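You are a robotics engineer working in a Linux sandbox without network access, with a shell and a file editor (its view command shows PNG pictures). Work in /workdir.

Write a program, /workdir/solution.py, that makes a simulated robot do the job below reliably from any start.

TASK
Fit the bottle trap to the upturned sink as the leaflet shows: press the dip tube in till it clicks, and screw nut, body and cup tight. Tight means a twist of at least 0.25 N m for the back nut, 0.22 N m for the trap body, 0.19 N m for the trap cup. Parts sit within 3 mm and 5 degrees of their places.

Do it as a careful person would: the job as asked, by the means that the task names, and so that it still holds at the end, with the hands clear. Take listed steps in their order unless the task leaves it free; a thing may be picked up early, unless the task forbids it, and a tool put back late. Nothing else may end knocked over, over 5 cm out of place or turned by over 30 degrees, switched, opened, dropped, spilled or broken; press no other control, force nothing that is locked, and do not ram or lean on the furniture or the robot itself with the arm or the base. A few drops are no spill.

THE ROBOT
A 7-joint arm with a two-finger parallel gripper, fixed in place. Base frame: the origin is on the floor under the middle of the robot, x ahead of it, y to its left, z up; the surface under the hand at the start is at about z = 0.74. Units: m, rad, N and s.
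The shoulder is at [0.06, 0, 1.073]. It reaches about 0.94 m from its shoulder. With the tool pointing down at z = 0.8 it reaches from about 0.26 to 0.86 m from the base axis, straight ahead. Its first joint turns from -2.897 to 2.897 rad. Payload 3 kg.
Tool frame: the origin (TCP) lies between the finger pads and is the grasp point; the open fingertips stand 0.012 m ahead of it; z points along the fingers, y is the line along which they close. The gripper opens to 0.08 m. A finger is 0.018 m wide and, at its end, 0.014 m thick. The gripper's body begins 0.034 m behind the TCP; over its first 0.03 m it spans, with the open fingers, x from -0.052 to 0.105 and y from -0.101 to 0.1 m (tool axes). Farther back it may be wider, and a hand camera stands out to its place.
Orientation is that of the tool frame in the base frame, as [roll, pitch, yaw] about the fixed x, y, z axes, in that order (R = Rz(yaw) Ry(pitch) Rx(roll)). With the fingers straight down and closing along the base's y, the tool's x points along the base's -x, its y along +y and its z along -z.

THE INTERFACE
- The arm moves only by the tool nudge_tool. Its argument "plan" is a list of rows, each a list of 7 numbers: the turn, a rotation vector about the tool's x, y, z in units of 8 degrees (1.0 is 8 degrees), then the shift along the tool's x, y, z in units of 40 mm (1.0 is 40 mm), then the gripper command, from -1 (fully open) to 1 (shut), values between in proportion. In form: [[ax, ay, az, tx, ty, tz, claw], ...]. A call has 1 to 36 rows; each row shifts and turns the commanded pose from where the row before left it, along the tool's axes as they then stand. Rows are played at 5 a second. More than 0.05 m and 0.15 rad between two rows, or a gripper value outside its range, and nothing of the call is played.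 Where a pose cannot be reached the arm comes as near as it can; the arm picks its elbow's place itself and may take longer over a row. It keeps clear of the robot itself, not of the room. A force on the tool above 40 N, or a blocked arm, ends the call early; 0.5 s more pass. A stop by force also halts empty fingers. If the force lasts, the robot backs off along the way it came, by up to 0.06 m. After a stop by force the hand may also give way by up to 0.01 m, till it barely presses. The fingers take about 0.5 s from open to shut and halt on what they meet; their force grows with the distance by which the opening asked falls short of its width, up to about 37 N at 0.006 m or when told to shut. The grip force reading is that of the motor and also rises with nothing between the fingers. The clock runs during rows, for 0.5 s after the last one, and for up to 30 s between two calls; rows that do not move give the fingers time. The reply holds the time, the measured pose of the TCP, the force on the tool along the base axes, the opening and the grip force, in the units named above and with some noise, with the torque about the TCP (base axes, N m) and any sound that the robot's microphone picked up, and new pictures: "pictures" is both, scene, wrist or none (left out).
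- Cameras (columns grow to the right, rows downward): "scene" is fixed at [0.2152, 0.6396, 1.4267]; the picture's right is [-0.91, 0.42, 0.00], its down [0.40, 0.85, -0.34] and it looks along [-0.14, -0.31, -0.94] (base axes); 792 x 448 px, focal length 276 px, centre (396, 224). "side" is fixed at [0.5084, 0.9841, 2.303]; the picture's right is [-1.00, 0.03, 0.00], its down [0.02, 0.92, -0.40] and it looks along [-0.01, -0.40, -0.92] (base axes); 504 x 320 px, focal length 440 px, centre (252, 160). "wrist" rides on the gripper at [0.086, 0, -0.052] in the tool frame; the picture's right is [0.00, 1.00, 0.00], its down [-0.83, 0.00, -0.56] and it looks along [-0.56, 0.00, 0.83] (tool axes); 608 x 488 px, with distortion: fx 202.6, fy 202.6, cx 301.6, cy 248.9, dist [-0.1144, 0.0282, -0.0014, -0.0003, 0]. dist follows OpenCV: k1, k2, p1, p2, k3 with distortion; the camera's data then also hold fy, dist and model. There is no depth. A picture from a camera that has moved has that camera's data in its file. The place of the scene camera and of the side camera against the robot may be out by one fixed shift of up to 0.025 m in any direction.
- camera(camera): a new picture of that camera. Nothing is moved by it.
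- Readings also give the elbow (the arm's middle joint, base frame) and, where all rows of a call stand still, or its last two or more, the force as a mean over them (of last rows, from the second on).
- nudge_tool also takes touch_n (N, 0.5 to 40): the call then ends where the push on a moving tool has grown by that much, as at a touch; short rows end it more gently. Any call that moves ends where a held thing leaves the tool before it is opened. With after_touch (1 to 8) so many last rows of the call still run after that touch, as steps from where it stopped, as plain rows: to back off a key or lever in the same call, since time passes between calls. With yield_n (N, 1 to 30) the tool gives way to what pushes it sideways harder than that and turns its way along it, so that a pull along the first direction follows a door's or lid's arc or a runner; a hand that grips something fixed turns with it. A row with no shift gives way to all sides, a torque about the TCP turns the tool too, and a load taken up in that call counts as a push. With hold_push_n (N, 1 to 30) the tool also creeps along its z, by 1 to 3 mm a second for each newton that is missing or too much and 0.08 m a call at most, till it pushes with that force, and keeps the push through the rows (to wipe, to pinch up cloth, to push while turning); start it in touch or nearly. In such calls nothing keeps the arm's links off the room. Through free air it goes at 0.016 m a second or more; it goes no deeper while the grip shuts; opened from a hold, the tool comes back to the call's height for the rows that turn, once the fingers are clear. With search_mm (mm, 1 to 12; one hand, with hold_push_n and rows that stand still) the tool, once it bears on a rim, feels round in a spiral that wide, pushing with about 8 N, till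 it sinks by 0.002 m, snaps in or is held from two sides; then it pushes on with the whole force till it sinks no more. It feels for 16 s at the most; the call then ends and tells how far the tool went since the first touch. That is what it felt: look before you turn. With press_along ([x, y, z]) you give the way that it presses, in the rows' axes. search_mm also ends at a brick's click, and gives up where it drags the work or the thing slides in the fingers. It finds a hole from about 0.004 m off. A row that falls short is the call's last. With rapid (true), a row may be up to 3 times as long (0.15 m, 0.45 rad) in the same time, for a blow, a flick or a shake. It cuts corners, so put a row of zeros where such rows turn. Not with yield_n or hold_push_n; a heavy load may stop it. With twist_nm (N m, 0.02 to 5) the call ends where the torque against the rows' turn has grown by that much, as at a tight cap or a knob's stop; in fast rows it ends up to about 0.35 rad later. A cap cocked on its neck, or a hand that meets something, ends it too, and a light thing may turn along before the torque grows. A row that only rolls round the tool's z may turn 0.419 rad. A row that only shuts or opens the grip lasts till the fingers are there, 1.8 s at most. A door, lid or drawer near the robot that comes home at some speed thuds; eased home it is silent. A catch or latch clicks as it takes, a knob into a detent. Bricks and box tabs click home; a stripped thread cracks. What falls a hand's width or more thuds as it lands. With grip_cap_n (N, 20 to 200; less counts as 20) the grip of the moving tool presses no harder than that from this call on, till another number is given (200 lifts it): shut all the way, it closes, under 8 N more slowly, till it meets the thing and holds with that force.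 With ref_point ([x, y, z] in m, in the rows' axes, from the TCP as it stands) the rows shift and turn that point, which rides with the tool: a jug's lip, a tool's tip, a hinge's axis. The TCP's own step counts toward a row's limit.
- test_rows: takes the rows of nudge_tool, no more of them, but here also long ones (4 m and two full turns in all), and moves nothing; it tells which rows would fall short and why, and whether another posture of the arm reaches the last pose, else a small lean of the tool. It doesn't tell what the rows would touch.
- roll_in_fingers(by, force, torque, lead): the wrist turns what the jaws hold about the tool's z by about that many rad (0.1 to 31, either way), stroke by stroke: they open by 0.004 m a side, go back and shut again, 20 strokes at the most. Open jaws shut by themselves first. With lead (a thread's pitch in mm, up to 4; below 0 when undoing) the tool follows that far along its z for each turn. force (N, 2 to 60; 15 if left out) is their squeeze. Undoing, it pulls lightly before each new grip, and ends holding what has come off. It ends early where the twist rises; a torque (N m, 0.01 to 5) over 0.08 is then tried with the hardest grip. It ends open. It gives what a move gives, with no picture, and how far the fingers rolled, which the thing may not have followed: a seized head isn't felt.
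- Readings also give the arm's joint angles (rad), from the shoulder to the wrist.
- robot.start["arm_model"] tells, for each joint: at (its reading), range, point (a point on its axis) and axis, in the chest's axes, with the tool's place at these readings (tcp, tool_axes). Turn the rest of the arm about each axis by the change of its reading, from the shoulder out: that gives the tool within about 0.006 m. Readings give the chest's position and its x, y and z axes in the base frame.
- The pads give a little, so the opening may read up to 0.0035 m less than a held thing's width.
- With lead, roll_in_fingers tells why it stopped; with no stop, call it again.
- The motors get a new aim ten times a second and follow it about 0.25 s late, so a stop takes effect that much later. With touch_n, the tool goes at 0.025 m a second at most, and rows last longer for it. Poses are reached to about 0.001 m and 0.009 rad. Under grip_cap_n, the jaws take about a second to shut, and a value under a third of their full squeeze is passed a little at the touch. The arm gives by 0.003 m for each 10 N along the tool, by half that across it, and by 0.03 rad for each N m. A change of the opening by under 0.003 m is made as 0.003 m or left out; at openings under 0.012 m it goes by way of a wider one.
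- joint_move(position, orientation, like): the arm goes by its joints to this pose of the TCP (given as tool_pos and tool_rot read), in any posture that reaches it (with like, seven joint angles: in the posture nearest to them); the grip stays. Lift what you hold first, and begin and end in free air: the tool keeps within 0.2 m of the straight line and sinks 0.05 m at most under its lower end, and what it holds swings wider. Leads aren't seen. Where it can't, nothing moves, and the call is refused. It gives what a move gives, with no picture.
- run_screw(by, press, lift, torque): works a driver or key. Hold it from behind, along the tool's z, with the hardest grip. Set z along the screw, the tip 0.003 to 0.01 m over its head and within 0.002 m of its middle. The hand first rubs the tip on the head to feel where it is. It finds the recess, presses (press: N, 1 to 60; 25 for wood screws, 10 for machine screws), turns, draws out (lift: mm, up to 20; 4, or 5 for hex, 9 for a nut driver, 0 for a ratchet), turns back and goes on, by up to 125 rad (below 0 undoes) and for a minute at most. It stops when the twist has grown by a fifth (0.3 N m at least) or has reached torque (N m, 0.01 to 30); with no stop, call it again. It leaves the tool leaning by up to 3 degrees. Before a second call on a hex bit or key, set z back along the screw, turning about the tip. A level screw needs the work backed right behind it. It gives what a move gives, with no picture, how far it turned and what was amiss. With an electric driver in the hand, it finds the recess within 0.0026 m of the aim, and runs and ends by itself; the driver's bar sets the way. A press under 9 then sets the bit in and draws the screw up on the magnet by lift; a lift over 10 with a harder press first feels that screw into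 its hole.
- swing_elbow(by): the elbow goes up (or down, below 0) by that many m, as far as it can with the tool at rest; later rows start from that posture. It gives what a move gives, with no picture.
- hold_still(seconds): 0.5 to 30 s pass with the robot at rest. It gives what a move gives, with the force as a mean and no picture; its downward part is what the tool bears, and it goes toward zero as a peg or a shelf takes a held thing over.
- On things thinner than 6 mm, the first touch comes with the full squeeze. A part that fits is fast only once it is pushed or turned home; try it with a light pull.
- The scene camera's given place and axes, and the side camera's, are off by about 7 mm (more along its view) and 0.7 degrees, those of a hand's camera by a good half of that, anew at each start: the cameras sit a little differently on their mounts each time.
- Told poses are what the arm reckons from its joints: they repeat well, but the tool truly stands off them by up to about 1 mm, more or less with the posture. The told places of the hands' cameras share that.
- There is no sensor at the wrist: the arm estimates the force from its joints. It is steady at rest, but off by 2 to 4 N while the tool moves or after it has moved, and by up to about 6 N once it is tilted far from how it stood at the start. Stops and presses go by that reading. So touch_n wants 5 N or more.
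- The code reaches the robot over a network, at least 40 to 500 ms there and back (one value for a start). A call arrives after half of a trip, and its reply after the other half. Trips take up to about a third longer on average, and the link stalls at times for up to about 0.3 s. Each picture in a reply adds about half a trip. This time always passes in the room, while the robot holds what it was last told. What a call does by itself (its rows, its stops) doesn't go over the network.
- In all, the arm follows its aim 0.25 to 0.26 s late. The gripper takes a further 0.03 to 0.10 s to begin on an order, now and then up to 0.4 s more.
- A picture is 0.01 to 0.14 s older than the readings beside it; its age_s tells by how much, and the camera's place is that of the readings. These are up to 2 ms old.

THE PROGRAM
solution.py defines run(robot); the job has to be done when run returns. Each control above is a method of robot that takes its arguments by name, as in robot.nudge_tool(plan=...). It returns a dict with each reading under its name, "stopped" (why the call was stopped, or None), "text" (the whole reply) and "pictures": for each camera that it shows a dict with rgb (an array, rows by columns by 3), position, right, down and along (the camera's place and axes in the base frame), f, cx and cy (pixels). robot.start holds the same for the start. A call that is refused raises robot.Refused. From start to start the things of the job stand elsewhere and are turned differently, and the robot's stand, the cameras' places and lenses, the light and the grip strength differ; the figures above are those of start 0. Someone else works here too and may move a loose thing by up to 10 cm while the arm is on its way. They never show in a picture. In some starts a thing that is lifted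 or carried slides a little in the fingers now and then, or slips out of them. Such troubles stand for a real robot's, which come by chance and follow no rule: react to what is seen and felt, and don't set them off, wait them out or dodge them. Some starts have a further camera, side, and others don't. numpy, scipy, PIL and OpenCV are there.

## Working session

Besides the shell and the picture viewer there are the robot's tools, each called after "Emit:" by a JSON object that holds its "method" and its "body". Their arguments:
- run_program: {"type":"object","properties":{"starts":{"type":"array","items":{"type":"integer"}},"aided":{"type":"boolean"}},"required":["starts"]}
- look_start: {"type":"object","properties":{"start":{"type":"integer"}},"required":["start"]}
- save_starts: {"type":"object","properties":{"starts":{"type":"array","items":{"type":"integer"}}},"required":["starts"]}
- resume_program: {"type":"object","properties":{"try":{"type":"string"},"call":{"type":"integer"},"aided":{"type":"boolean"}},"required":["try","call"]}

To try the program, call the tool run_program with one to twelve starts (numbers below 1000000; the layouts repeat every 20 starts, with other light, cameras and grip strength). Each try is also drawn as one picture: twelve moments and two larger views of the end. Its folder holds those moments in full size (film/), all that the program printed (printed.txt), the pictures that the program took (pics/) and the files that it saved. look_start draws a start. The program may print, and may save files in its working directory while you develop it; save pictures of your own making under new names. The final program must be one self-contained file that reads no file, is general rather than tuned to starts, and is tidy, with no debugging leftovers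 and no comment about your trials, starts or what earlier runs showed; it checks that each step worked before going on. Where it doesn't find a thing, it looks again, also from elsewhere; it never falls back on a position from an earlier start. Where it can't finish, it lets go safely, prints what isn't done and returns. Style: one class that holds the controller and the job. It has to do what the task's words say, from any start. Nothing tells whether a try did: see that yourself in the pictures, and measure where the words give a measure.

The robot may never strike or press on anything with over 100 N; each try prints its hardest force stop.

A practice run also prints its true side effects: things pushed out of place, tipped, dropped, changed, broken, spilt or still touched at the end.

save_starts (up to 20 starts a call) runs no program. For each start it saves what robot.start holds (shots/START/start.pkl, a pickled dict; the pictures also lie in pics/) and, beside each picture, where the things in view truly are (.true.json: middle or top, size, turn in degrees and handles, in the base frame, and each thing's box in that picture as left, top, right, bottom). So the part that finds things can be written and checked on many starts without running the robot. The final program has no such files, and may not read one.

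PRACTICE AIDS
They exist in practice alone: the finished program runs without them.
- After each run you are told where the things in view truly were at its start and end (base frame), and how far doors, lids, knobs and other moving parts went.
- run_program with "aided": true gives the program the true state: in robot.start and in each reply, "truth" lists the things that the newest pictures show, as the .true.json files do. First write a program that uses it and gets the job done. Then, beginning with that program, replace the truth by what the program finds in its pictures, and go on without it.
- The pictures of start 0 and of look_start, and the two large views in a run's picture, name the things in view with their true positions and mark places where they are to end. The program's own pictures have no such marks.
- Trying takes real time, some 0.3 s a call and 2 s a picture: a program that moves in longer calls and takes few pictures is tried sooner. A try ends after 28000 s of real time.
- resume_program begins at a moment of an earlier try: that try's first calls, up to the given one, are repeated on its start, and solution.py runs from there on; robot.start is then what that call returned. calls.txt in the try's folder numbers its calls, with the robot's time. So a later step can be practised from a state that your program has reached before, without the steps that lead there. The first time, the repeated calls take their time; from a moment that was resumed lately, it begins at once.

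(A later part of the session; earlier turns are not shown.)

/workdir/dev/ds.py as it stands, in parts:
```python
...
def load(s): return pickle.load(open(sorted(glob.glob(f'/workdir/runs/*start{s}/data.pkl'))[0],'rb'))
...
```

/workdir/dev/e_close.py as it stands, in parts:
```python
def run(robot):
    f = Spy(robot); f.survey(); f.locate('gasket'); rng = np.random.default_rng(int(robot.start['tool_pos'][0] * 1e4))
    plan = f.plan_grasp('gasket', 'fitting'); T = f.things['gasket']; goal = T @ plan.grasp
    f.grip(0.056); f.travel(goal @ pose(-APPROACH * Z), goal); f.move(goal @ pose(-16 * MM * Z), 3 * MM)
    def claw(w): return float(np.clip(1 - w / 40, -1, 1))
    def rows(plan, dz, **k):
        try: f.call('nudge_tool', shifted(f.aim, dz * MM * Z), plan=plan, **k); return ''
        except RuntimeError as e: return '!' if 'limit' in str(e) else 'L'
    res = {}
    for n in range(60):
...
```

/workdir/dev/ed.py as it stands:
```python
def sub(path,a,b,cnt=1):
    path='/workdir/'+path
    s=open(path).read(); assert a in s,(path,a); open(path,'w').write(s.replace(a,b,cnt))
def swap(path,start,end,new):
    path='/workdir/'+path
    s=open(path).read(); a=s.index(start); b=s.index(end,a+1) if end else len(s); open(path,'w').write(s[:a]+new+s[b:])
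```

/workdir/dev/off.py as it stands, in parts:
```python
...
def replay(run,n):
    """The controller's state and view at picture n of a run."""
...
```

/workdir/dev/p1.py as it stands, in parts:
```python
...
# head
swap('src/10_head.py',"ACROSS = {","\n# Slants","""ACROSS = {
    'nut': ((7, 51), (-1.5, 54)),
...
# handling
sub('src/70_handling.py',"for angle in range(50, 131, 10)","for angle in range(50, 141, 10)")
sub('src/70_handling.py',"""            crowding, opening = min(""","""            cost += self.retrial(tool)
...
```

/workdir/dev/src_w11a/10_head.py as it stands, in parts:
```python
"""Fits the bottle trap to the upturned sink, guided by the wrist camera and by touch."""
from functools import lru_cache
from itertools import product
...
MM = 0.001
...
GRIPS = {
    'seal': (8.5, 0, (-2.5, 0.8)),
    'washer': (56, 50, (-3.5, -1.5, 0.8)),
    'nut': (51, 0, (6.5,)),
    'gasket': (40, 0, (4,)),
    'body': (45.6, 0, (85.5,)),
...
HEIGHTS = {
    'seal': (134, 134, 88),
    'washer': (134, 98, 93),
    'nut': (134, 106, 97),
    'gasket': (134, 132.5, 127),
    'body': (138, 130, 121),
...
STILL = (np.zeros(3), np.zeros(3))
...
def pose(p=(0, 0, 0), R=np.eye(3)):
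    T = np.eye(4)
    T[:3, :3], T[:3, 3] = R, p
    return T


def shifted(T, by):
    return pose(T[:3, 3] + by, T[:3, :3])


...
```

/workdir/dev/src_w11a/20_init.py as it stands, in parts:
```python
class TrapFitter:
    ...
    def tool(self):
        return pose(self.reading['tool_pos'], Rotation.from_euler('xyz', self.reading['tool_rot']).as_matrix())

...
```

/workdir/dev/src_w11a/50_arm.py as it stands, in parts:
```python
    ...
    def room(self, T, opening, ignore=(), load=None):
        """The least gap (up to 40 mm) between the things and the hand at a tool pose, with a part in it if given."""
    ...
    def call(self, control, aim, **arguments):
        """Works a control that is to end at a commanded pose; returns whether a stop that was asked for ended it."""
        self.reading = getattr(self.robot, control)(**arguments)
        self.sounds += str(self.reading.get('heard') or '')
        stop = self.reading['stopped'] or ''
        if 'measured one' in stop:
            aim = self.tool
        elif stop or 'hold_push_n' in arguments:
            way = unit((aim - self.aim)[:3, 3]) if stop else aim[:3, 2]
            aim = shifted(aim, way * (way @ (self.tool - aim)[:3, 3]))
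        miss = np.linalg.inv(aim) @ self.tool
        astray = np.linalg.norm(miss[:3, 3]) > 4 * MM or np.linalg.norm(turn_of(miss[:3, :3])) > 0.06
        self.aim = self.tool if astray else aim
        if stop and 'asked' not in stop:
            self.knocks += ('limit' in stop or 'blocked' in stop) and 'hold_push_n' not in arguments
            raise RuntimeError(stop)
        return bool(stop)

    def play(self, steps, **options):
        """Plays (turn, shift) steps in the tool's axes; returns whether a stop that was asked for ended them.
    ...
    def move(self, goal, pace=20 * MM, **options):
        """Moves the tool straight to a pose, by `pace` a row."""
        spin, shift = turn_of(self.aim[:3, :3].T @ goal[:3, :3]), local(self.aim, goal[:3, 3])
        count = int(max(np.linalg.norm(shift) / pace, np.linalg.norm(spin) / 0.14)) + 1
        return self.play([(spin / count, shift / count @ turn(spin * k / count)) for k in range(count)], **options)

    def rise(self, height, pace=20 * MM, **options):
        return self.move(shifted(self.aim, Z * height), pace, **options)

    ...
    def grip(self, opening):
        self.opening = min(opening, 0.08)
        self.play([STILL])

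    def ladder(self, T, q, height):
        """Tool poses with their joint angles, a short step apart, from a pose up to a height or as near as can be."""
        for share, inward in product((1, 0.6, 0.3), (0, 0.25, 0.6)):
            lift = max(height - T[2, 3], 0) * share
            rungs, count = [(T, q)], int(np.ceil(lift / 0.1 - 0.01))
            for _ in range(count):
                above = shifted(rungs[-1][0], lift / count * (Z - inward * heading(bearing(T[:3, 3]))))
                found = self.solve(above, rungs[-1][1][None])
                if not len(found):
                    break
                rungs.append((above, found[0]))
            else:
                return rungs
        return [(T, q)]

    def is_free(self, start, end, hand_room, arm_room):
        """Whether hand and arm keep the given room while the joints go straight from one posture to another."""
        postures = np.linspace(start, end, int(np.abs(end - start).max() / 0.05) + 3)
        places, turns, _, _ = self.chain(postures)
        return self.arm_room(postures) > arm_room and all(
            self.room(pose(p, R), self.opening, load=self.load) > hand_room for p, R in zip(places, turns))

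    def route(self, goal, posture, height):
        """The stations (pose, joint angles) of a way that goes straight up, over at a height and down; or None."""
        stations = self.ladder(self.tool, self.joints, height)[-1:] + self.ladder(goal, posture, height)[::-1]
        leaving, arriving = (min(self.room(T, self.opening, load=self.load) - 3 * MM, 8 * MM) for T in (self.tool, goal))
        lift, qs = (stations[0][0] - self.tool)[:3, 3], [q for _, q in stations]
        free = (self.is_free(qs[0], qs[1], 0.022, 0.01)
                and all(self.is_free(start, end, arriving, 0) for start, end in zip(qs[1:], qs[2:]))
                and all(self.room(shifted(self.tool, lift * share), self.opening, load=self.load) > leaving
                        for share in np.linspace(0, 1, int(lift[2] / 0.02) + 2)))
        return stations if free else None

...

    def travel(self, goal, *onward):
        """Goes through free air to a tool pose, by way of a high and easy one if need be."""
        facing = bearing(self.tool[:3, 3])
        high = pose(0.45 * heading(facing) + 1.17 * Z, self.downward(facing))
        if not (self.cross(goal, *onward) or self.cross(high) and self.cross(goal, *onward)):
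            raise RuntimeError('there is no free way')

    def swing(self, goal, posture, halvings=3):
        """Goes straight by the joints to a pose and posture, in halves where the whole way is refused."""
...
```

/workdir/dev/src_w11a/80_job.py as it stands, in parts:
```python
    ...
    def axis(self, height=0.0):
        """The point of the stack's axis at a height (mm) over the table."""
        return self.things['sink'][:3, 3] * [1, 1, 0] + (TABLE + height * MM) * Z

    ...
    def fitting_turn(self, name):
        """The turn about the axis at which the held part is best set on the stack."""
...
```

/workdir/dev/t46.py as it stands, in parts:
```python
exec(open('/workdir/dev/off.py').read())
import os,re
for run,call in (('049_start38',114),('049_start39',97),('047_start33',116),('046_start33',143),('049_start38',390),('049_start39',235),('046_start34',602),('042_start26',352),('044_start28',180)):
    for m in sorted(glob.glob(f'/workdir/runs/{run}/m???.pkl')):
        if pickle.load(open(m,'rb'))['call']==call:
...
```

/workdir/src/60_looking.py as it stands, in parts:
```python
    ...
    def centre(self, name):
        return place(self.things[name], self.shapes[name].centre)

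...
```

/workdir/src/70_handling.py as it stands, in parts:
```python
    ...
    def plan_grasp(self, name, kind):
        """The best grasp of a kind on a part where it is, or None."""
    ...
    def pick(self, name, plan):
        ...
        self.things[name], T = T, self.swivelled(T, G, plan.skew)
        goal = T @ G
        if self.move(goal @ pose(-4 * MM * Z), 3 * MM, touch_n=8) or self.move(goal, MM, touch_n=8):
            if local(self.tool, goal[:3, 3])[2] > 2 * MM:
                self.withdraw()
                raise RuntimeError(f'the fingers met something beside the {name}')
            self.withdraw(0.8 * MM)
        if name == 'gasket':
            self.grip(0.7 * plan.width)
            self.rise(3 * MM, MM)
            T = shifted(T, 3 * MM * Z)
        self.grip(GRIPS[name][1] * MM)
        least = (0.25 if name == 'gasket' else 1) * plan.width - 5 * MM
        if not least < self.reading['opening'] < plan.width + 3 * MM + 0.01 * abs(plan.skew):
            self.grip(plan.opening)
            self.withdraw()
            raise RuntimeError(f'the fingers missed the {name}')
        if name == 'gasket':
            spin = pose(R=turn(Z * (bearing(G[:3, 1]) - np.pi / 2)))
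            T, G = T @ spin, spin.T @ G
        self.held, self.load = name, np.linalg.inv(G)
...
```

Emit:
{"method": "run_program", "body": {"starts": [5,9,13,3,25,32], "aided": true}}

```text
start 5: the program ran to its end; ended at 956 s after 659 calls; force stops 5, the hardest at 40 N; side effects: none; picture: runs/051_start5/film.png
truly, at the start (base frame, m): upturned steel sink middle [0.455, 0.368, 0.807], turned 126.0 degrees; rubber seal middle [0.288, 0.592, 0.762], turned -44.0 degrees; plastic washer middle [0.209, 0.669, 0.762], turned -44.0 degrees; stepped gasket middle [0.162, 0.593, 0.757], turned -137.0 degrees; back nut middle [0.228, 0.788, 0.759], turned -104.0 degrees; trap body middle [0.644, 0.18, 0.777], turned 86.0 degrees; dip tube middle [0.696, 0.302, 0.765], turned -40.0 degrees; trap cup middle [0.77, 0.211, 0.778], turned -175.0 degrees; parts board middle [0.238, 0.62, 0.75], turned -44.0 degrees; leaflet middle [0.624, 0.678, 0.873], turned -31.0 degrees
truly, at the end (base frame, m): upturned steel sink middle [0.455, 0.368, 0.807], turned 126.0 degrees; rubber seal middle [0.287, 0.592, 0.762], turned -45.0 degrees; plastic washer middle [0.209, 0.669, 0.762], turned -45.0 degrees; stepped gasket middle [0.165, 0.601, 0.757], turned -133.0 degrees; back nut middle [0.228, 0.788, 0.759], turned -104.0 degrees; trap body middle [0.644, 0.18, 0.777], turned 86.0 degrees; dip tube middle [0.696, 0.302, 0.765], turned -40.0 degrees; trap cup middle [0.77, 0.211, 0.778], turned -175.0 degrees; parts board middle [0.238, 0.62, 0.75], turned -45.0 degrees
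A -- 12/18 | -- 12/19 | -- 14/18 | -- 12/18 | -- 14/18 | -- 12/19 | -- 13/19 | !-- 13/18 | -- 12/18 | -- 12/18 | -- 12/19 | -- 11/19
B -- 13/18 | -- 12/18 | -- 12/19 | -- 12/19 | -L- 13/18 | L-- 13/18 | -- 12/19 | -- 10/19 | -- 12/18 | -- 11/19 | -- 11/19 | -- 11/18
C -- 11/18 | -- 12/18 | -- 11/18 | -- 11/19 | -- 11/18 | -- 11/19 | -- 10/19 | -- 10/19 | -- 9/19 | !-- 12/18 | -- 10/19 | !-- 11/19
D - 11/18 | - 11/19 | - 10/19 | !- 11/18 | - 11/18 | - 11/19 | - 10/18 | - 10/19 | - 10/19 | - 11/19 | - 10/19 | - 12/19
E  11/19 |  12/18 |  12/18 |  12/18 |  11/19 |  12/19 | ! 12/18 |  11/19 |  11/19 |  12/18 |  12/18 |  11/19

start 9: the program ran to its end; ended at 1114 s after 659 calls; force stops 1, the hardest at 40 N; side effects: none; picture: runs/051_start9/film.png
truly, at the start (base frame, m): upturned steel sink middle [0.394, 0.44, 0.807], turned -47.0 degrees; rubber seal middle [0.201, 0.597, 0.762], turned -51.0 degrees; plastic washer middle [0.132, 0.683, 0.762], turned -51.0 degrees; stepped gasket middle [0.182, 0.734, 0.757], turned 54.0 degrees; back nut middle [0.302, 0.634, 0.759], turned -71.0 degrees; trap body middle [0.513, 0.237, 0.775], turned -9.0 degrees; dip tube middle [0.648, 0.248, 0.765], turned 106.0 degrees; trap cup middle [0.767, 0.205, 0.778], turned -17.0 degrees; parts board middle [0.155, 0.63, 0.75], turned -51.0 degrees
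truly, at the end (base frame, m): upturned steel sink middle [0.394, 0.44, 0.807], turned -47.0 degrees; rubber seal middle [0.201, 0.619, 0.762], turned -51.0 degrees; plastic washer middle [0.131, 0.707, 0.762], turned -51.0 degrees; stepped gasket middle [0.186, 0.729, 0.757], turned 20.0 degrees; back nut middle [0.302, 0.652, 0.759], turned -71.0 degrees; trap body middle [0.513, 0.237, 0.775], turned -9.0 degrees; dip tube middle [0.648, 0.248, 0.765], turned 106.0 degrees; trap cup middle [0.767, 0.205, 0.778], turned -17.0 degrees; parts board middle [0.155, 0.655, 0.75], turned -51.0 degrees; leaflet middle [0.578, 0.657, 0.873], turned -43.0 degrees
A -- 13/19 | -- 12/19 | -- 13/18 | -- 15/19 | -- 12/19 | -- 12/19 | -- 12/19 | -- 13/19 | -- 14/19 | -- 12/19 | -- 12/19 | -- 12/19
B -- 13/18 | -- 13/19 | -- 13/19 | -- 13/19 | -- 12/19 | -- 11/19 | -- 12/19 | -- 13/18 | -- 12/19 | -- 12/19 | -- 12/19 | -- 13/19
C -- 11/19 | -- 12/19 | -- 11/19 | -- 14/18 | -- 11/19 | -- 11/19 | -- 12/19 | -- 11/19 | -- 11/19 | -- 12/19 | -- 11/19 | -- 10/19
D - 12/19 | - 12/19 | - 11/19 | - 12/19 | - 11/18 | - 11/19 | - 11/19 | - 12/19 | - 11/19 | - 11/19 | - 12/19 | - 11/19
E  12/19 |  12/19 |  12/19 |  12/19 | ! 14/19 |  12/19 |  12/19 |  12/19 |  12/19 |  12/19 |  12/19 |  13/19

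start 13: the program ran to its end; ended at 902 s after 659 calls; force stops 3, the hardest at 40 N; side effects: none; picture: runs/051_start13/film.png
truly, at the start (base frame, m): upturned steel sink middle [0.441, 0.226, 0.807], turned -72.0 degrees; rubber seal middle [0.265, 0.466, 0.762], turned -38.0 degrees; plastic washer middle [0.179, 0.534, 0.762], turned -38.0 degrees; stepped gasket middle [0.155, 0.464, 0.757], turned 29.0 degrees; back nut middle [0.346, 0.503, 0.759], turned 29.0 degrees; trap body middle [0.7, 0.087, 0.777], turned -141.0 degrees; dip tube middle [0.61, 0.051, 0.765], turned -96.0 degrees; trap cup middle [0.855, 0.025, 0.778], turned -68.0 degrees; parts board middle [0.213, 0.488, 0.75], turned -38.0 degrees
truly, at the end (base frame, m): upturned steel sink middle [0.441, 0.226, 0.807], turned -72.0 degrees; rubber seal middle [0.265, 0.466, 0.762], turned -38.0 degrees; plastic washer middle [0.179, 0.534, 0.762], turned -38.0 degrees; stepped gasket middle [0.165, 0.433, 0.757], turned 8.0 degrees; back nut middle [0.346, 0.504, 0.759], turned 29.0 degrees; trap body middle [0.7, 0.087, 0.777], turned -141.0 degrees; dip tube middle [0.61, 0.051, 0.765], turned -96.0 degrees; trap cup middle [0.855, 0.025, 0.778], turned -68.0 degrees; parts board middle [0.213, 0.489, 0.75], turned -38.0 degrees
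A -- 14/18 | -- 12/19 | -- 12/19 | -- 12/18 | -- 12/19 | -- 12/18 | -- 12/19 | -- 11/19 | -- 13/18 | -- 13/18 | -- 14/19 | !-- 12/18
B -- 13/19 | -- 13/19 | -- 13/19 | -- 13/18 | L-- 14/18 | -- 14/18 | -- 14/18 | -- 13/18 | -- 11/19 | -- 12/19 | -- 11/19 | -- 13/19
C -- 10/18 | -- 11/19 | -- 10/18 | -- 11/19 | -- 11/18 | -- 10/19 | -- 10/19 | -- 11/19 | -- 10/19 | -- 10/19 | -- 11/18 | -- 11/19
D - 10/18 | - 11/19 | - 11/18 | - 11/18 | - 12/19 | - 11/19 | - 10/19 | - 11/19 | !- 13/19 | - 10/19 | - 11/19 | - 11/18
E  12/19 |  12/19 |  13/18 | ! 12/18 |  12/19 |  11/19 |  12/18 |  12/18 |  13/19 |  13/19 |  12/19 |  12/19

start 3: the program ran to its end; ended at 1103 s after 659 calls; force stops 0; side effects: none; picture: runs/051_start3/film.png
truly, at the start (base frame, m): upturned steel sink middle [0.513, 0.371, 0.807], turned -41.0 degrees; rubber seal middle [0.326, 0.552, 0.762], turned -51.0 degrees; plastic washer middle [0.257, 0.638, 0.762], turned -51.0 degrees; stepped gasket middle [0.189, 0.577, 0.757], turned -38.0 degrees; back nut middle [0.312, 0.438, 0.757], turned 35.0 degrees; trap body middle [0.936, 0.147, 0.77], turned -64.0 degrees; dip tube middle [0.647, 0.189, 0.765], turned -42.0 degrees; trap cup middle [0.821, 0.216, 0.778], turned -11.0 degrees; parts board middle [0.28, 0.586, 0.75], turned -51.0 degrees
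truly, at the end (base frame, m): upturned steel sink middle [0.513, 0.371, 0.807], turned -41.0 degrees; rubber seal middle [0.326, 0.553, 0.762], turned -51.0 degrees; plastic washer middle [0.257, 0.638, 0.762], turned -51.0 degrees; stepped gasket middle [0.199, 0.497, 0.757], turned -23.0 degrees; back nut middle [0.313, 0.438, 0.757], turned 34.0 degrees; trap body middle [0.936, 0.147, 0.77], turned -64.0 degrees; dip tube middle [0.647, 0.189, 0.765], turned -42.0 degrees; trap cup middle [0.821, 0.216, 0.778], turned -11.0 degrees; parts board middle [0.28, 0.586, 0.75], turned -51.0 degrees
A -- 13/18 | -- 12/19 | -- 12/19 | -- 13/18 | -- 12/18 | -- 12/19 | -- 12/18 | -- 12/18 | -- 12/19 | -- 13/18 | -- 12/18 | -- 12/19
B -L- 11/18 | -- 12/18 | -- 12/19 | -- 13/18 | -- 11/19 | -- 12/19 | L-- 12/18 | -- 14/18 | -- 12/18 | -- 13/18 | -- 12/18 | -- 12/19
C -- 11/19 | -- 11/18 | -- 11/18 | -- 11/18 | -- 11/18 | -- 10/19 | -- 11/19 | -- 13/18 | -- 10/19 | -- 11/18 | -- 12/19 | -- 10/19
D - 11/19 | - 10/19 | - 10/18 | - 11/18 | - 11/19 | - 10/19 | - 11/19 | - 11/18 | - 11/18 | - 10/19 | - 10/19 | - 10/19
E  12/18 |  12/19 |  11/18 |  12/19 |  11/18 |  13/18 |  11/19 |  12/18 |  12/18 |  12/18 |  12/18 |  12/18

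start 25: the program ran to its end; ended at 966 s after 659 calls; force stops 1, the hardest at 40 N; side effects: none; picture: runs/051_start25/film.png
truly, at the start (base frame, m): upturned steel sink middle [0.455, 0.368, 0.807], turned 126.0 degrees; rubber seal middle [0.288, 0.592, 0.762], turned -44.0 degrees; plastic washer middle [0.209, 0.669, 0.762], turned -44.0 degrees; stepped gasket middle [0.162, 0.593, 0.757], turned -137.0 degrees; back nut middle [0.228, 0.788, 0.759], turned -104.0 degrees; trap body middle [0.644, 0.18, 0.777], turned 86.0 degrees; dip tube middle [0.696, 0.302, 0.765], turned -40.0 degrees; trap cup middle [0.77, 0.211, 0.778], turned -175.0 degrees
truly, at the end (base frame, m): upturned steel sink middle [0.455, 0.368, 0.807], turned 126.0 degrees; rubber seal middle [0.288, 0.592, 0.762], turned -45.0 degrees; plastic washer middle [0.209, 0.669, 0.762], turned -45.0 degrees; stepped gasket middle [0.162, 0.595, 0.757], turned -122.0 degrees; back nut middle [0.228, 0.788, 0.759], turned -104.0 degrees; trap body middle [0.644, 0.18, 0.777], turned 86.0 degrees; dip tube middle [0.696, 0.302, 0.765], turned -40.0 degrees; trap cup middle [0.77, 0.211, 0.778], turned -175.0 degrees; parts board middle [0.238, 0.62, 0.75], turned -45.0 degrees
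A -- 14/19 | -- 12/19 | -- 12/19 | -- 13/19 | -- 12/19 | -- 11/19 | !-- 14/19 | -- 12/19 | -- 12/19 | -- 11/19 | -- 12/19 | -- 11/19
B -- 12/19 | -- 12/19 | -- 12/19 | -- 13/19 | -- 14/19 | -- 12/19 | -- 13/19 | -- 11/19 | -- 12/19 | -- 12/19 | -- 12/19 | -- 11/19
C -- 11/19 | -- 11/19 | -- 11/19 | -- 11/19 | -- 11/19 | -- 10/19 | -- 10/19 | -- 10/19 | -- 11/19 | -- 10/19 | -- 10/19 | -- 10/19
D - 11/19 | - 11/19 | - 10/19 | - 11/19 | - 12/19 | - 11/19 | - 10/19 | - 10/19 | - 10/19 | - 10/19 | - 9/19 | - 9/19
E  12/19 |  11/19 |  11/19 |  11/19 |  12/19 |  12/19 |  11/19 |  12/19 |  11/19 |  11/19 |  11/19 |  12/19

start 32: the program ran to its end; ended at 910 s after 659 calls; force stops 3, the hardest at 40 N; side effects: none; picture: runs/051_start32/film.png
truly, at the start (base frame, m): upturned steel sink middle [0.491, 0.37, 0.807], turned -50.0 degrees; rubber seal middle [0.326, 0.587, 0.762], turned -47.0 degrees; plastic washer middle [0.251, 0.668, 0.762], turned -47.0 degrees; stepped gasket middle [0.251, 0.565, 0.757], turned -8.0 degrees; back nut middle [0.394, 0.684, 0.759], turned 178.0 degrees; trap body middle [0.666, 0.174, 0.777], turned 34.0 degrees; dip tube middle [0.858, 0.29, 0.752], turned -114.0 degrees; trap cup middle [0.774, 0.094, 0.778], turned -13.0 degrees; parts board middle [0.277, 0.617, 0.75], turned -47.0 degrees; leaflet middle [0.729, 0.573, 0.873], turned -46.0 degrees
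truly, at the end (base frame, m): upturned steel sink middle [0.491, 0.37, 0.807], turned -50.0 degrees; rubber seal middle [0.326, 0.588, 0.762], turned -47.0 degrees; plastic washer middle [0.251, 0.668, 0.762], turned -47.0 degrees; stepped gasket middle [0.252, 0.575, 0.757], turned 10.0 degrees; back nut middle [0.394, 0.685, 0.759], turned 178.0 degrees; trap body middle [0.666, 0.174, 0.777], turned 34.0 degrees; dip tube middle [0.858, 0.29, 0.752], turned -114.0 degrees; trap cup middle [0.774, 0.094, 0.778], turned -13.0 degrees; parts board middle [0.277, 0.618, 0.75], turned -47.0 degrees
A !-- 14/18 | -- 11/18 | -- 12/18 | -- 12/18 | -- 10/18 | -- 12/18 | -- 12/18 | -- 12/18 | -- 12/18 | -- 12/18 | -- 14/18 | -- 12/18
B -- 12/18 | -- 11/18 | -- 13/18 | -- 10/18 | -- 13/18 | -- 13/18 | -- 11/18 | -- 12/18 | -- 13/18 | -- 12/18 | -- 11/18 | L-- 13/18
C -- 10/18 | -- 10/18 | -- 9/18 | -- 10/18 | -- 10/18 | -- 12/18 | -- 10/18 | -- 10/18 | -- 11/18 | -- 12/18 | -- 11/18 | !-- 11/18
D - 11/18 | - 11/18 | - 10/18 | - 10/18 | - 10/18 | - 11/18 | - 10/18 | - 11/18 | - 11/18 | - 11/18 | - 12/18 | - 10/18
E  11/18 |  12/18 |  12/18 |  11/18 | ! 14/18 |  12/18 |  12/18 |  13/18 |  12/18 |  12/18 |  13/18 |  12/18
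```

```bash
cd /workdir; python - <<'E'
import pickle,glob,numpy as np
last=None
for m in sorted(glob.glob('runs/051_start9/m???.pkl')):
    d=pickle.load(open(m,'rb'))
    for t in d['reading'].get('truth',[]):
        if t['name']=='back nut':
            c=np.array(t['centre'])
            if last is None or np.linalg.norm(c-last)>0.0015: print(d['call'],c); last=c
E
```

```text
2 [0.302 0.634 0.759]
199 [0.303 0.645 0.759]
221 [0.303 0.653 0.759]
```

```bash
cd /workdir; awk -F'[][ ]' '$2>=190 && $2<=222' runs/051_start9/log.txt | sed 's/ q [-0-9. ]*/ /' | cut -c1-200
```

```text
[190 346s]  . nudge 1  p [182.6 731.7 769.6] e [ 0.4  0.2 -0.1] F [1.5 0.6 1.4] tz 0.08 op 55.9 
[191 348s]  . nudge 4  p [182.4 731.7 784.3] e [ 0.2  0.2 -0.1] F [1.7 0.5 0. ] tz -0.08 op 55.9 
[192 349s]  . nudge 1 {'pictures': 'wrist'} p [182.4 731.8 784.1] e [ 0.2  0.3 -0.3] F [1.6 0.5 0.2] tz -0.09 op 55.9 
[193 350s]  . nudge 2  p [180.8 731.4 784. ] e [-0.6  0.2  0. ] F [0.7 1.2 0.8] tz -0.08 op 55.9 
[194 352s]  . nudge 6  p [181.3 731.8 772. ] e [0. 0. 0.] F [-0.8 -0.8  7.7] tz -0.02 op 56.2 
[195 354s]  . nudge 1  p [181.7 732.3 771.9] e [ 0.4  0.5 -0.1] F [2.  2.  4.7] tz -0.11 op 28.3 
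[196 356s]  . nudge 3  p [181.3 731.1 771.9] e [ 0.  -0.7 -3.1] F [0.5 0.8 1.2] tz -0.12 op 28.4 
[197 358s]  . nudge 1  p [181.4 731.1 771.9] e [ 0.1 -0.7 -3.1] F [0.2 0.7 2.9] tz -0.13 op 18.6 
[198 359s]  . nudge 3  p [181.2 730.9 780.7] e [0. 0. 0.] F [0.7 0.5 0.5] tz -0.07 op 18.6 
[199 360s]  . nudge 1 {'pictures': 'wrist'} p [181.2 730.9 780.6] e [ 0.   0.  -0.1] F [0.8 0.6 0.6] tz -0.07 op 18.6 
[200 362s]  . nudge 5  p [181.3 731.1 772.9] e [0.1 0.2 0.7] F [1.3 0.2 0.4] tz -0.01 op 18.6 
[201 363s]  . nudge 1  p [181.3 731.1 772.6] e [0.1 0.2 0.4] F [0.9 0.  0.7] tz 0.00 op 55.6 
[202 365s]  . nudge 3  p [181.8 731.4 783.8] e [ 0.4  0.2 -0.2] F [ 0.6  0.7 -0.1] tz -0.13 op 55.6 
[203 366s]  . nudge 1 {'pictures': 'wrist'} p [181.8 731.7 784.1] e [0.4 0.5 0.1] F [ 0.7  0.8 -0.2] tz -0.13 op 55.6 
[204 368s]  . nudge 2  p [182.4 731.8 784.6] e [-0.   0.5  0.1] F [0.9 0.  0.6] tz 0.06 op 55.6 
[205 370s]  . nudge 6  p [182.7 731.7 768.6] e [0.3 0.4 0.1] F [0.  0.1 0.7] tz 0.00 op 55.6 
[206 372s]  . nudge 7  p [182.6 731.7 769.4] e [0.2 0.4 0.9] F [ 1.5 -0.3  2.1] tz -0.05 op 27.8 
[207 373s]  . nudge 3  p [182.6 731.5 771.6] e [0.2 0.2 0.1] F [0.8 0.7 0.5] tz -0.14 op 27.7 
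[208 375s]  . nudge 1  p [182.6 731.6 771.6] e [0.2 0.3 0.1] F [0.8 0.8 0.5] tz -0.14 op 18.7 
[209 377s]  . nudge 3  p [182.5 731.6 782.2] e [0.1 0.3 0.7] F [ 1.5  0.5 -0.2] tz -0.15 op 18.7 
[210 378s]  . nudge 1 {'pictures': 'wrist'} p [182.5 731.6 782. ] e [0.1 0.3 0.5] F [ 1.5  0.4 -0.1] tz -0.14 op 18.7 
[211 380s]  . nudge 6  p [182.8 732.  770.7] e [0.4 0.7 0.7] F [ 1.  -0.7  1.3] tz 0.01 op 18.7 
[212 381s]  . nudge 1  p [182.7 731.8 770.4] e [0.3 0.5 0.4] F [ 1.9 -0.3  0.7] tz 0.03 op 55.7 
[213 383s]  . nudge 4  p [182.7 731.4 784.9] e [0.3 0.1 0.4] F [ 1.  -1.  -0.6] tz -0.12 op 55.7 
[214 384s]  . nudge 1 {'pictures': 'wrist'} p [182.7 731.5 784.9] e [0.3 0.2 0.4] F [ 0.9 -0.9 -0.6] tz -0.11 op 55.7 
[215 385s]  . nudge 1  p [183.  731.6 785.1] e [0.6 0.  1.1] F [ 0.8  0.4 -0.4] tz 0.05 op 55.7 
[216 387s]  . nudge 6  p [182.6 732.7 772.2] e [0. 0. 0.] F [ 0.  -2.4  6.4] tz 0.11 op 56.2 
[217 390s]  . nudge 1 {'grip_cap_n': 20} p [182.8 732.8 772.1] e [ 0.2  0.1 -0.1] F [ 0.3 -0.6  7.7] tz -0.06 op 19.4 
[218 391s]  . nudge 3  p [182.7 732.7 772.1] e [ 0.1  0.  -3.1] F [ 1.6 -0.2  3.1] tz -0.05 op 19.4 
[219 393s]  . nudge 1 {'grip_cap_n': 200} p [182.7 732.2 772.1] e [ 0.1 -0.5 -3.1] F [ 1.5 -0.6  2.6] tz -0.02 op 18.4 
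[220 394s]  . nudge 3  p [182.4 731.7 781. ] e [0. 0. 0.] F [1.6 0.4 1.5] tz -0.11 op 18.4 
[221 395s]  . nudge 1 {'pictures': 'wrist'} p [182.4 731.8 781. ] e [0.  0.1 0. ] F [1.4 0.4 1.6] tz -0.11 op 18.4 
[222 397s]  . nudge 5  p [182.4 731.9 771.9] e [0.  0.2 0.4] F [2.1 1.3 0.7] tz 0.01 op 18.4 
```

```bash
cd /workdir; awk -F'[][ ]' '$2>=274 && $2<=297' runs/050_start11/log.txt | grep -v '\] *\. ' | cut -c1-190 | head -30; echo; awk -F'[][ ]' '$2>=226 && $2<=660' runs/050_start16/log.txt | grep -E '< locate|< pick|< look_closely' | cut -c1-190 | head -30; python - <<'E'
import pickle,glob,numpy as np
last=None
for m in sorted(glob.glob('runs/050_start16/m???.pkl')):
    d=pickle.load(open(m,'rb'))
    for t in d['reading'].get('truth',[]):
        if t['name']=='dip tube':
            c=np.array(t['centre'])
            if last is None or np.linalg.norm(c-last)>0.005: print(m[-8:],d['call'],c,t.get('tilt')); last=c
E
```

```text
[274 592s]  < let_go = None  (1s)
[274 592s]  > fetch seal
[274 592s]    > seen_on_stack seal
[278 600s]      < track_stack [view,view] = True sink at [382.6 415.9 807. ] tilt 0.0 err [-0.4  0.9  0. ] true tilt 0 axis [382.6 415.9 740. ] (0s)
[278 600s]    < seen_on_stack = False seal at [417.5 428.6 831.8] tilt 5.4 err [108.5  -4.4  12.8] true tilt 166 sink at [382.6 415.9 807. ] tilt 0.0 err [-0.4  0.9  0. ] true tilt 0 (6s)
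[278 600s]    > locate seal
[278 600s]      > look_closely seal [417.5 428.6 831.8]
[282 607s]        < match seal = [0.333,[439.7 446.1 844.6]]  (1s)
[282 607s]      < look_closely = [0.333,[439.7 446.1 844.6]]  (6s)
[286 614s]      < match seal = [0.298,[273.9 242.4 761.8]]  (1s)
[286 614s]      < match seal = [0.246,[567.3 254.2 774.6]]  (1s)
[286 614s]      < match seal = [0.403,[226.9 469.6 766.2]]  (1s)
[286 614s]      < match seal = [0.372,[223.5 610.6 757.8]]  (1s)
[286 614s]      < match seal = [0.301,[453.7 418.3 836.3]]  (1s)
[286 614s]      < match seal = [0.544,[456.2 478.3 847. ]]  (2s)
[286 614s]      < match seal = [0.512,[351.5 479.1 848.2]]  (2s)
[286 614s]      < match seal = [0.564,[315.1 433.2 821.3]]  (1s)
[286 614s]      < match seal = [0.925,[308.8 433.  816.5]]  (1s)
[286 614s]      > look_closely seal [308.2 433.1 818.9]
[290 627s]        < match seal = [0.958,[308.9 433.3 816.3]]  (1s)
[290 627s]      < look_closely = [0.958,[308.9 433.4 816.2]]  (9s)
[290 627s]    < locate = None seal at [308.3 433.5 818.6] tilt 14.5 err [-0.7  0.5 -0.4] true tilt 166 (30s)
[290 627s]    < plan_grasp seal = None  (2s)
[290 627s]    < plan_grasp seal = None  (6s)
[290 627s]    < plan_grasp seal = None  (1s)
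[290 627s]    < plan_grasp seal = None  (0s)
[290 627s]    > drag seal
[290 627s]    < drag = RAISED RuntimeError('the seal cannot be reached where it lies')  (2s)
[290 627s]  < fetch = RAISED RuntimeError('the seal cannot be reached where it lies')  (47s)
[290 627s]  > let_go

[230 435s]      < look_closely = [0.116,[439.2 226.9 744.3]]  (10s)
[238 465s]      < look_closely = [0.309,[277.8 378.1 746.3]]  (17s)
[244 476s]      < look_closely = [0.210,[483.  269.9 821.7]]  (12s)
[248 483s]      < look_closely = [0.242,[535.7 249.8 826.7]]  (7s)
[256 506s]      < look_closely = [0.323,[618. -70. 758.]]  (14s)
[260 513s]      < look_closely = [0.228,[579.2 -67.8 752.1]]  (7s)
[264 520s]      < look_closely = [0.238,[681.8 -15.5 765.2]]  (7s)
[272 547s]      < look_closely = [0.251,[230.4 445.1 766.2]]  (14s)
[276 554s]      < look_closely = [0.246,[254.2 503.5 756. ]]  (8s)
[280 562s]      < look_closely = [0.280,[352.6 434.1 767. ]]  (9s)
[288 604s]      < look_closely = [0.269,[280.4 374.  758.6]]  (24s)
[292 611s]      < look_closely = [0.302,[464.1 384.8 830.7]]  (7s)
[296 618s]      < look_closely = [0.264,[453.3 274.7 832.1]]  (9s)
[296 618s]    < locate = None tube at [ 652.6 -104.8  758. ] tilt 90.0 err [ 634.6 -230.8  606. ] true tilt 90 (294s)
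[300 624s]    < pick = RAISED RuntimeError('the tube is not where it was')  (6s)
[306 634s]      < look_closely = [0.307,[619.  -72.2 759.9]]  (8s)
[314 655s]      < look_closely = [0.211,[408.6 -94.1 746.9]]  (12s)
[318 662s]      < look_closely = [0.195,[538.9 -34.8 758. ]]  (8s)
[322 670s]      < look_closely = [0.198,[ 499.8 -175.8  755. ]]  (9s)
[330 692s]      < look_closely = [0.231,[630.6 -79.6 756.9]]  (14s)
[334 700s]      < look_closely = [0.256,[574.9  88.  751.5]]  (10s)
[338 708s]      < look_closely = [0.111,[494.2  45.7 744.9]]  (9s)
[346 742s]      < look_closely = [0.071,[238.7 284.8 747.3]]  (21s)
[350 751s]      < look_closely = [0.097,[128.2 416.8 741.8]]  (10s)
[354 757s]      < look_closely = [0.043,[113.2 435.1 737.5]]  (8s)
[362 794s]      < look_closely = [0.293,[279.2 377.6 749.1]]  (22s)
[366 801s]      < look_closely = [0.228,[376.7 471.  761.1]]  (8s)
[368 807s]      < look_closely = [0.000,[272.8 232.2 757.3]]  (6s)
[368 807s]    < locate = None tube at [ 653.8 -106.7  759.7] tilt 90.0 err [ 635.8 -232.7  607.7] true tilt 90 (272s)
[372 816s]    < pick = RAISED RuntimeError('the tube is not where it was')  (7s)
m001.pkl 2 [0.667 0.082 0.765] 90
m056.pkl 204 [0.668 0.082 0.805] 90
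m057.pkl 209 [0.653 0.105 0.764] 90
m060.pkl 220 [0.654 0.104 0.804] 90
m061.pkl 222 [0.474 0.112 0.866] 63
m062.pkl 228 [0.017 0.126 0.152] 90
```

```bash
cd /workdir; python - <<'E'
import sys; sys.path.insert(0,'dev')
from ed import *
sub('src/10_head.py',"'seal': (8.5, 0, (-2.5, 0.8)),","'seal': (8.5, 0, (-2.5, 0.8, 2.3)),")
sub('src/10_head.py',"from functools import lru_cache","from contextlib import suppress\nfrom functools import lru_cache")
sub('src/70_handling.py',"""            self.grip(0.7 * plan.width)
            self.rise(3 * MM, MM)
            T = shifted(T, 3 * MM * Z)
        self.grip(GRIPS[name][1] * MM)
""","""            self.squeeze()
        else:
            self.grip(GRIPS[name][1] * MM)
""")
sub('src/50_arm.py',"""    def ladder(self""","""    def squeeze(self):
        \"\"\"Shuts the fingers on soft rubber: gently at first, since it may kick against its support, then fully.\"\"\"
        self.opening = 0
        with suppress(RuntimeError):
            self.play([STILL], grip_cap_n=20)
        self.play([STILL], grip_cap_n=200)

    def ladder(self""")
sub('src/50_arm.py',"""            self.knocks += ('limit' in stop or 'blocked' in stop) and 'hold_push_n' not in arguments
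""","""            at_work = 'hold_push_n' in arguments or 'grip_cap_n' in arguments
            self.knocks += ('limit' in stop or 'blocked' in stop) and not at_work
""")
swap('src/50_arm.py',"    def route(self","    def travel(self",'''    def route(self, goal, posture, first, last):
        """The stations (pose, joint angles) of a way up to one height, over to another and down; None if not free."""
        stations = self.ladder(self.tool, self.joints, first)[-1:] + self.ladder(goal, posture, last)[::-1]
        leaving, arriving = (min(self.room(T, self.opening, load=self.load) - 3 * MM, 8 * MM)
                             for T in (self.tool, goal))
        lift, qs = (stations[0][0] - self.tool)[:3, 3], [q for _, q in stations]
        free = (self.is_free(qs[0], qs[1], 0.022, 0.01)
                and all(self.is_free(start, end, arriving, 0) for start, end in zip(qs[1:], qs[2:]))
                and all(self.room(shifted(self.tool, lift * share), self.opening, load=self.load) > leaving
                        for share in np.linspace(0, 1, int(lift[2] / 0.02) + 2)))
        return stations if free else None

    def lowest_route(self, goal, posture):
        """The lowest free route, or None. With a part in the hand it climbs on the way rather than at the start."""
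        for last in np.arange(min(self.tool[2, 3], goal[2, 3]), 1.25, 0.03):
            level = self.route(goal, posture, last, last)
            if level:
                firsts = np.arange(self.tool[2, 3], last - 0.04, 0.03) if self.held else ()
                return next(filter(None, (self.route(goal, posture, first, last + 0.015) for first in firsts)), level)
        return None

    def cross(self, goal, *onward):
        """Goes up, over and down to a tool pose; returns whether there was a way."""
        posture = self.posture(goal, *onward)
        if posture is None:
            raise RuntimeError('a pose is out of reach')
        for lifts_left in (2, 1, 0):
            stations = self.lowest_route(goal, posture)
            if stations is None:
                return False
            top, expected = stations[0]
            if top[2, 3] < self.tool[2, 3] + 2 * MM:
                break
            self.move(top, 30 * MM)
            if not lifts_left or np.abs(self.joints - expected).max() < 0.25:
                break
        for T, q in stations[1:]:
            self.swing(T, q)
        return True

''')
E
cat > dev/t47.py <<'E'
exec(open('/workdir/dev/off.py').read())
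for m in sorted(glob.glob('/workdir/runs/050_start11/m???.pkl')):
    if pickle.load(open(m,'rb'))['call']==294:
        f,v=replay('050_start11',int(m[-7:-4])); print(f.centre('seal')); p=f.plan_grasp('seal','fitting'); print(p)
# hover routes
import os
for run in sorted(glob.glob('/workdir/runs/049_*')):
    run=os.path.basename(run); ms=sorted(glob.glob(f'/workdir/runs/{run}/m???.pkl')); sts=[pickle.load(open(m,'rb')) for m in ms]; out=[]
    for m,a,b in zip(ms,sts,sts[1:]):
        h=a['state']['held']
        if h and b['state']['held']==h:
            ax=a['state']['things']['sink'][:2,3]; da,db=[np.linalg.norm(np.array(x['reading']['tool_pos'][:2])-ax) for x in (a,b)]
            if da>0.12 and db<0.06:
                f,v=replay(run,int(m[-7:-4])); f.aim=f.tool; f.opening=GRIPS[h][1]*MM
                R=f.fitting_turn(h); g=[pose(f.axis(l),R)@np.linalg.inv(f.load) for l in (HEIGHTS[h][0]+30,max(HEIGHTS[h][1],112))]
                q=f.posture(*g); t0=time.time(); st=f.lowest_route(g[0],q)
                out.append(f'{h} {f.tool[2,3]*1000:.0f}>'+'>'.join(f'{T[2,3]*1000:.0f}' for T,_ in st)+f' ({time.time()-t0:.1f}s)')
    print(run,' | '.join(out))
E
python dev/t47.py
```

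```text
[0.31 0.43 0.82]
namespace(cost=np.float64(7.551154446204148), grasp=array([[-0.42, -0.91,  0.07, -0.02],
       [-0.89,  0.42,  0.16,  0.01],
       [-0.17,  0.  , -0.98,  0.02],
       [ 0.  ,  0.  ,  0.  ,  1.  ]]), width=0.0085, opening=np.float64(0.0175), skew=0.0)
049_start21 seal 810>870>914 (0.1s) | washer 808>838>913 (0.0s) | nut 809>809>924 (0.0s) | gasket 811>871>919 (0.1s) | body 890>950>1006 (0.1s) | tube 879>879>1104>1076 (0.2s) | cup 829>829>1084>1024 (0.5s)
049_start27 seal 810>840>913 (0.0s) | washer 808>808>913 (0.0s) | nut 809>809>925 (0.0s) | gasket 813>813>922 (0.0s) | body 889>979>1005 (0.1s) | tube 886>946>1141>1077 (0.2s) | cup 829>829>1084>1024 (0.4s)
049_start32 seal 809>899>914 (0.1s) | washer 808>898>913 (0.1s) | nut 810>840>923 (0.1s) | gasket 811>871>920 (0.1s) | body 890>980>1006 (0.2s) | tube 889>1069>1078 (0.2s) | cup 829>829>1084>1024 (0.5s)
049_start33 seal 809>899>913 (0.1s) | washer 808>898>912 (0.1s) | nut 810>870>923 (0.2s) | gasket 810>870>920 (0.1s) | body 889>889>1006 (0.0s) | tube 898>1018>1123>1079 (0.2s) | cup 829>829>1084>1024 (0.4s)
049_start34 seal 809>899>914 (0.1s) | washer 809>899>913 (0.1s) | nut 810>840>923 (0.1s) | gasket 811>871>920 (0.1s) | body 889>949>1006 (0.1s) | tube 893>893>1088>1077 (0.1s) | cup 829>829>1084>1024 (0.5s)
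049_start35 seal 810>900>914 (0.1s) | washer 808>898>912 (0.1s) | nut 806>806>923 (0.0s) | gasket 811>841>920 (0.0s) | body 889>919>1005 (0.0s) | tube 883>883>1108>1077 (0.2s) | cup 829>829>1084>1024 (0.4s)
jpeg only 75
jpeg only 95
jpeg only 110
jpeg only 117
049_start38 seal 811>901>915 (0.1s) | washer 809>869>913 (0.1s) | nut 811>901>923 (0.3s) | gasket 811>871>920 (0.1s) | body 890>950>1006 (0.1s) | tube 880>970>1105>1077 (0.2s) | cup 829>829>1084>1023 (0.5s)
049_start39 seal 811>901>915 (0.1s) | washer 808>898>913 (0.1s) | nut 810>900>923 (0.2s) | gasket 811>871>920 (0.1s) | body 889>949>1005 (0.3s) | tube 888>1068>1078 (0.2s)
```

```bash
cd /workdir; python - <<'E'
import sys; sys.path.insert(0,'dev')
from ed import *
sub('src/50_arm.py',"""                firsts = np.arange(self.tool[2, 3], last - 0.04, 0.03) if self.held else ()
                return next(filter(None, (self.route(goal, posture, first, last + 0.015) for first in firsts)), level)
""","""                climbs = (self.route(goal, posture, first, max(last, goal[2, 3] + 0.03))
                          for first in np.arange(self.tool[2, 3], last - 0.04, 0.03) if self.held)
                return next(filter(None, climbs), level)
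""")
E
python dev/t47.py | grep start; awk 'length > 120 {print FILENAME": "FNR": "length}' src/*.py; python -m pyflakes --version; python -m flake8 --version; python -m pylint --version
```

```text
049_start21 seal 810>810>944>914 (0.1s) | washer 808>838>913 (0.0s) | nut 809>809>924 (0.0s) | gasket 811>811>949>919 (0.1s) | body 890>950>1006 (0.1s) | tube 879>879>1106>1076 (0.2s) | cup 829>829>1069>1024 (0.5s)
049_start27 seal 810>840>913 (0.0s) | washer 808>808>913 (0.0s) | nut 809>809>925 (0.0s) | gasket 813>813>922 (0.0s) | body 889>889>1035>1005 (0.1s) | tube 886>1006>1126>1077 (0.3s) | cup 829>829>1069>1024 (0.5s)
049_start32 seal 809>809>944>914 (0.1s) | washer 808>808>943>913 (0.1s) | nut 810>840>923 (0.1s) | gasket 811>811>950>920 (0.1s) | body 890>890>1036>1006 (0.1s) | tube 889>979>1108>1078 (0.2s) | cup 829>829>1069>1024 (0.5s)
049_start33 seal 809>809>943>913 (0.1s) | washer 808>808>942>912 (0.1s) | nut 810>810>953>923 (0.2s) | gasket 810>810>950>920 (0.1s) | body 889>889>1006 (0.0s) | tube 898>1108>1108>1079 (0.2s) | cup 829>829>1069>1024 (0.4s)
049_start34 seal 809>809>944>914 (0.1s) | washer 809>809>943>913 (0.1s) | nut 810>840>923 (0.1s) | gasket 811>811>950>920 (0.1s) | body 889>889>1036>1006 (0.1s) | tube 893>893>1107>1077 (0.1s) | cup 829>829>1069>1024 (0.5s)
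049_start35 seal 810>810>944>914 (0.1s) | washer 808>808>942>912 (0.1s) | nut 806>806>923 (0.0s) | gasket 811>841>920 (0.0s) | body 889>919>1005 (0.0s) | tube 883>883>1107>1077 (0.2s) | cup 829>889>1069>1024 (0.5s)
049_start38 seal 811>811>945>915 (0.1s) | washer 809>809>943>913 (0.1s) | nut 811>811>953>923 (0.2s) | gasket 811>811>950>920 (0.1s) | body 890>950>1006 (0.1s) | tube 880>940>1107>1077 (0.2s) | cup 829>889>1069>1023 (0.5s)
049_start39 seal 811>811>945>915 (0.1s) | washer 808>808>943>913 (0.1s) | nut 810>840>953>923 (0.2s) | gasket 811>811>950>920 (0.1s) | body 889>889>1035>1005 (0.3s) | tube 888>978>1108>1078 (0.2s)
src/10_head.py: 20: 126
src/30_pictures.py: 8: 127
src/30_pictures.py: 124: 123
src/30_pictures.py: 163: 126
src/40_finding.py: 64: 122
src/40_finding.py: 86: 123
src/40_finding.py: 115: 122
src/40_finding.py: 151: 121
src/70_handling.py: 30: 124
src/70_handling.py: 224: 121
src/70_handling.py: 270: 121
src/80_job.py: 112: 123
src/80_job.py: 289: 122
python3.13: No module named pyflakes
python3.13: No module named flake8
python3.13: No module named pylint
```

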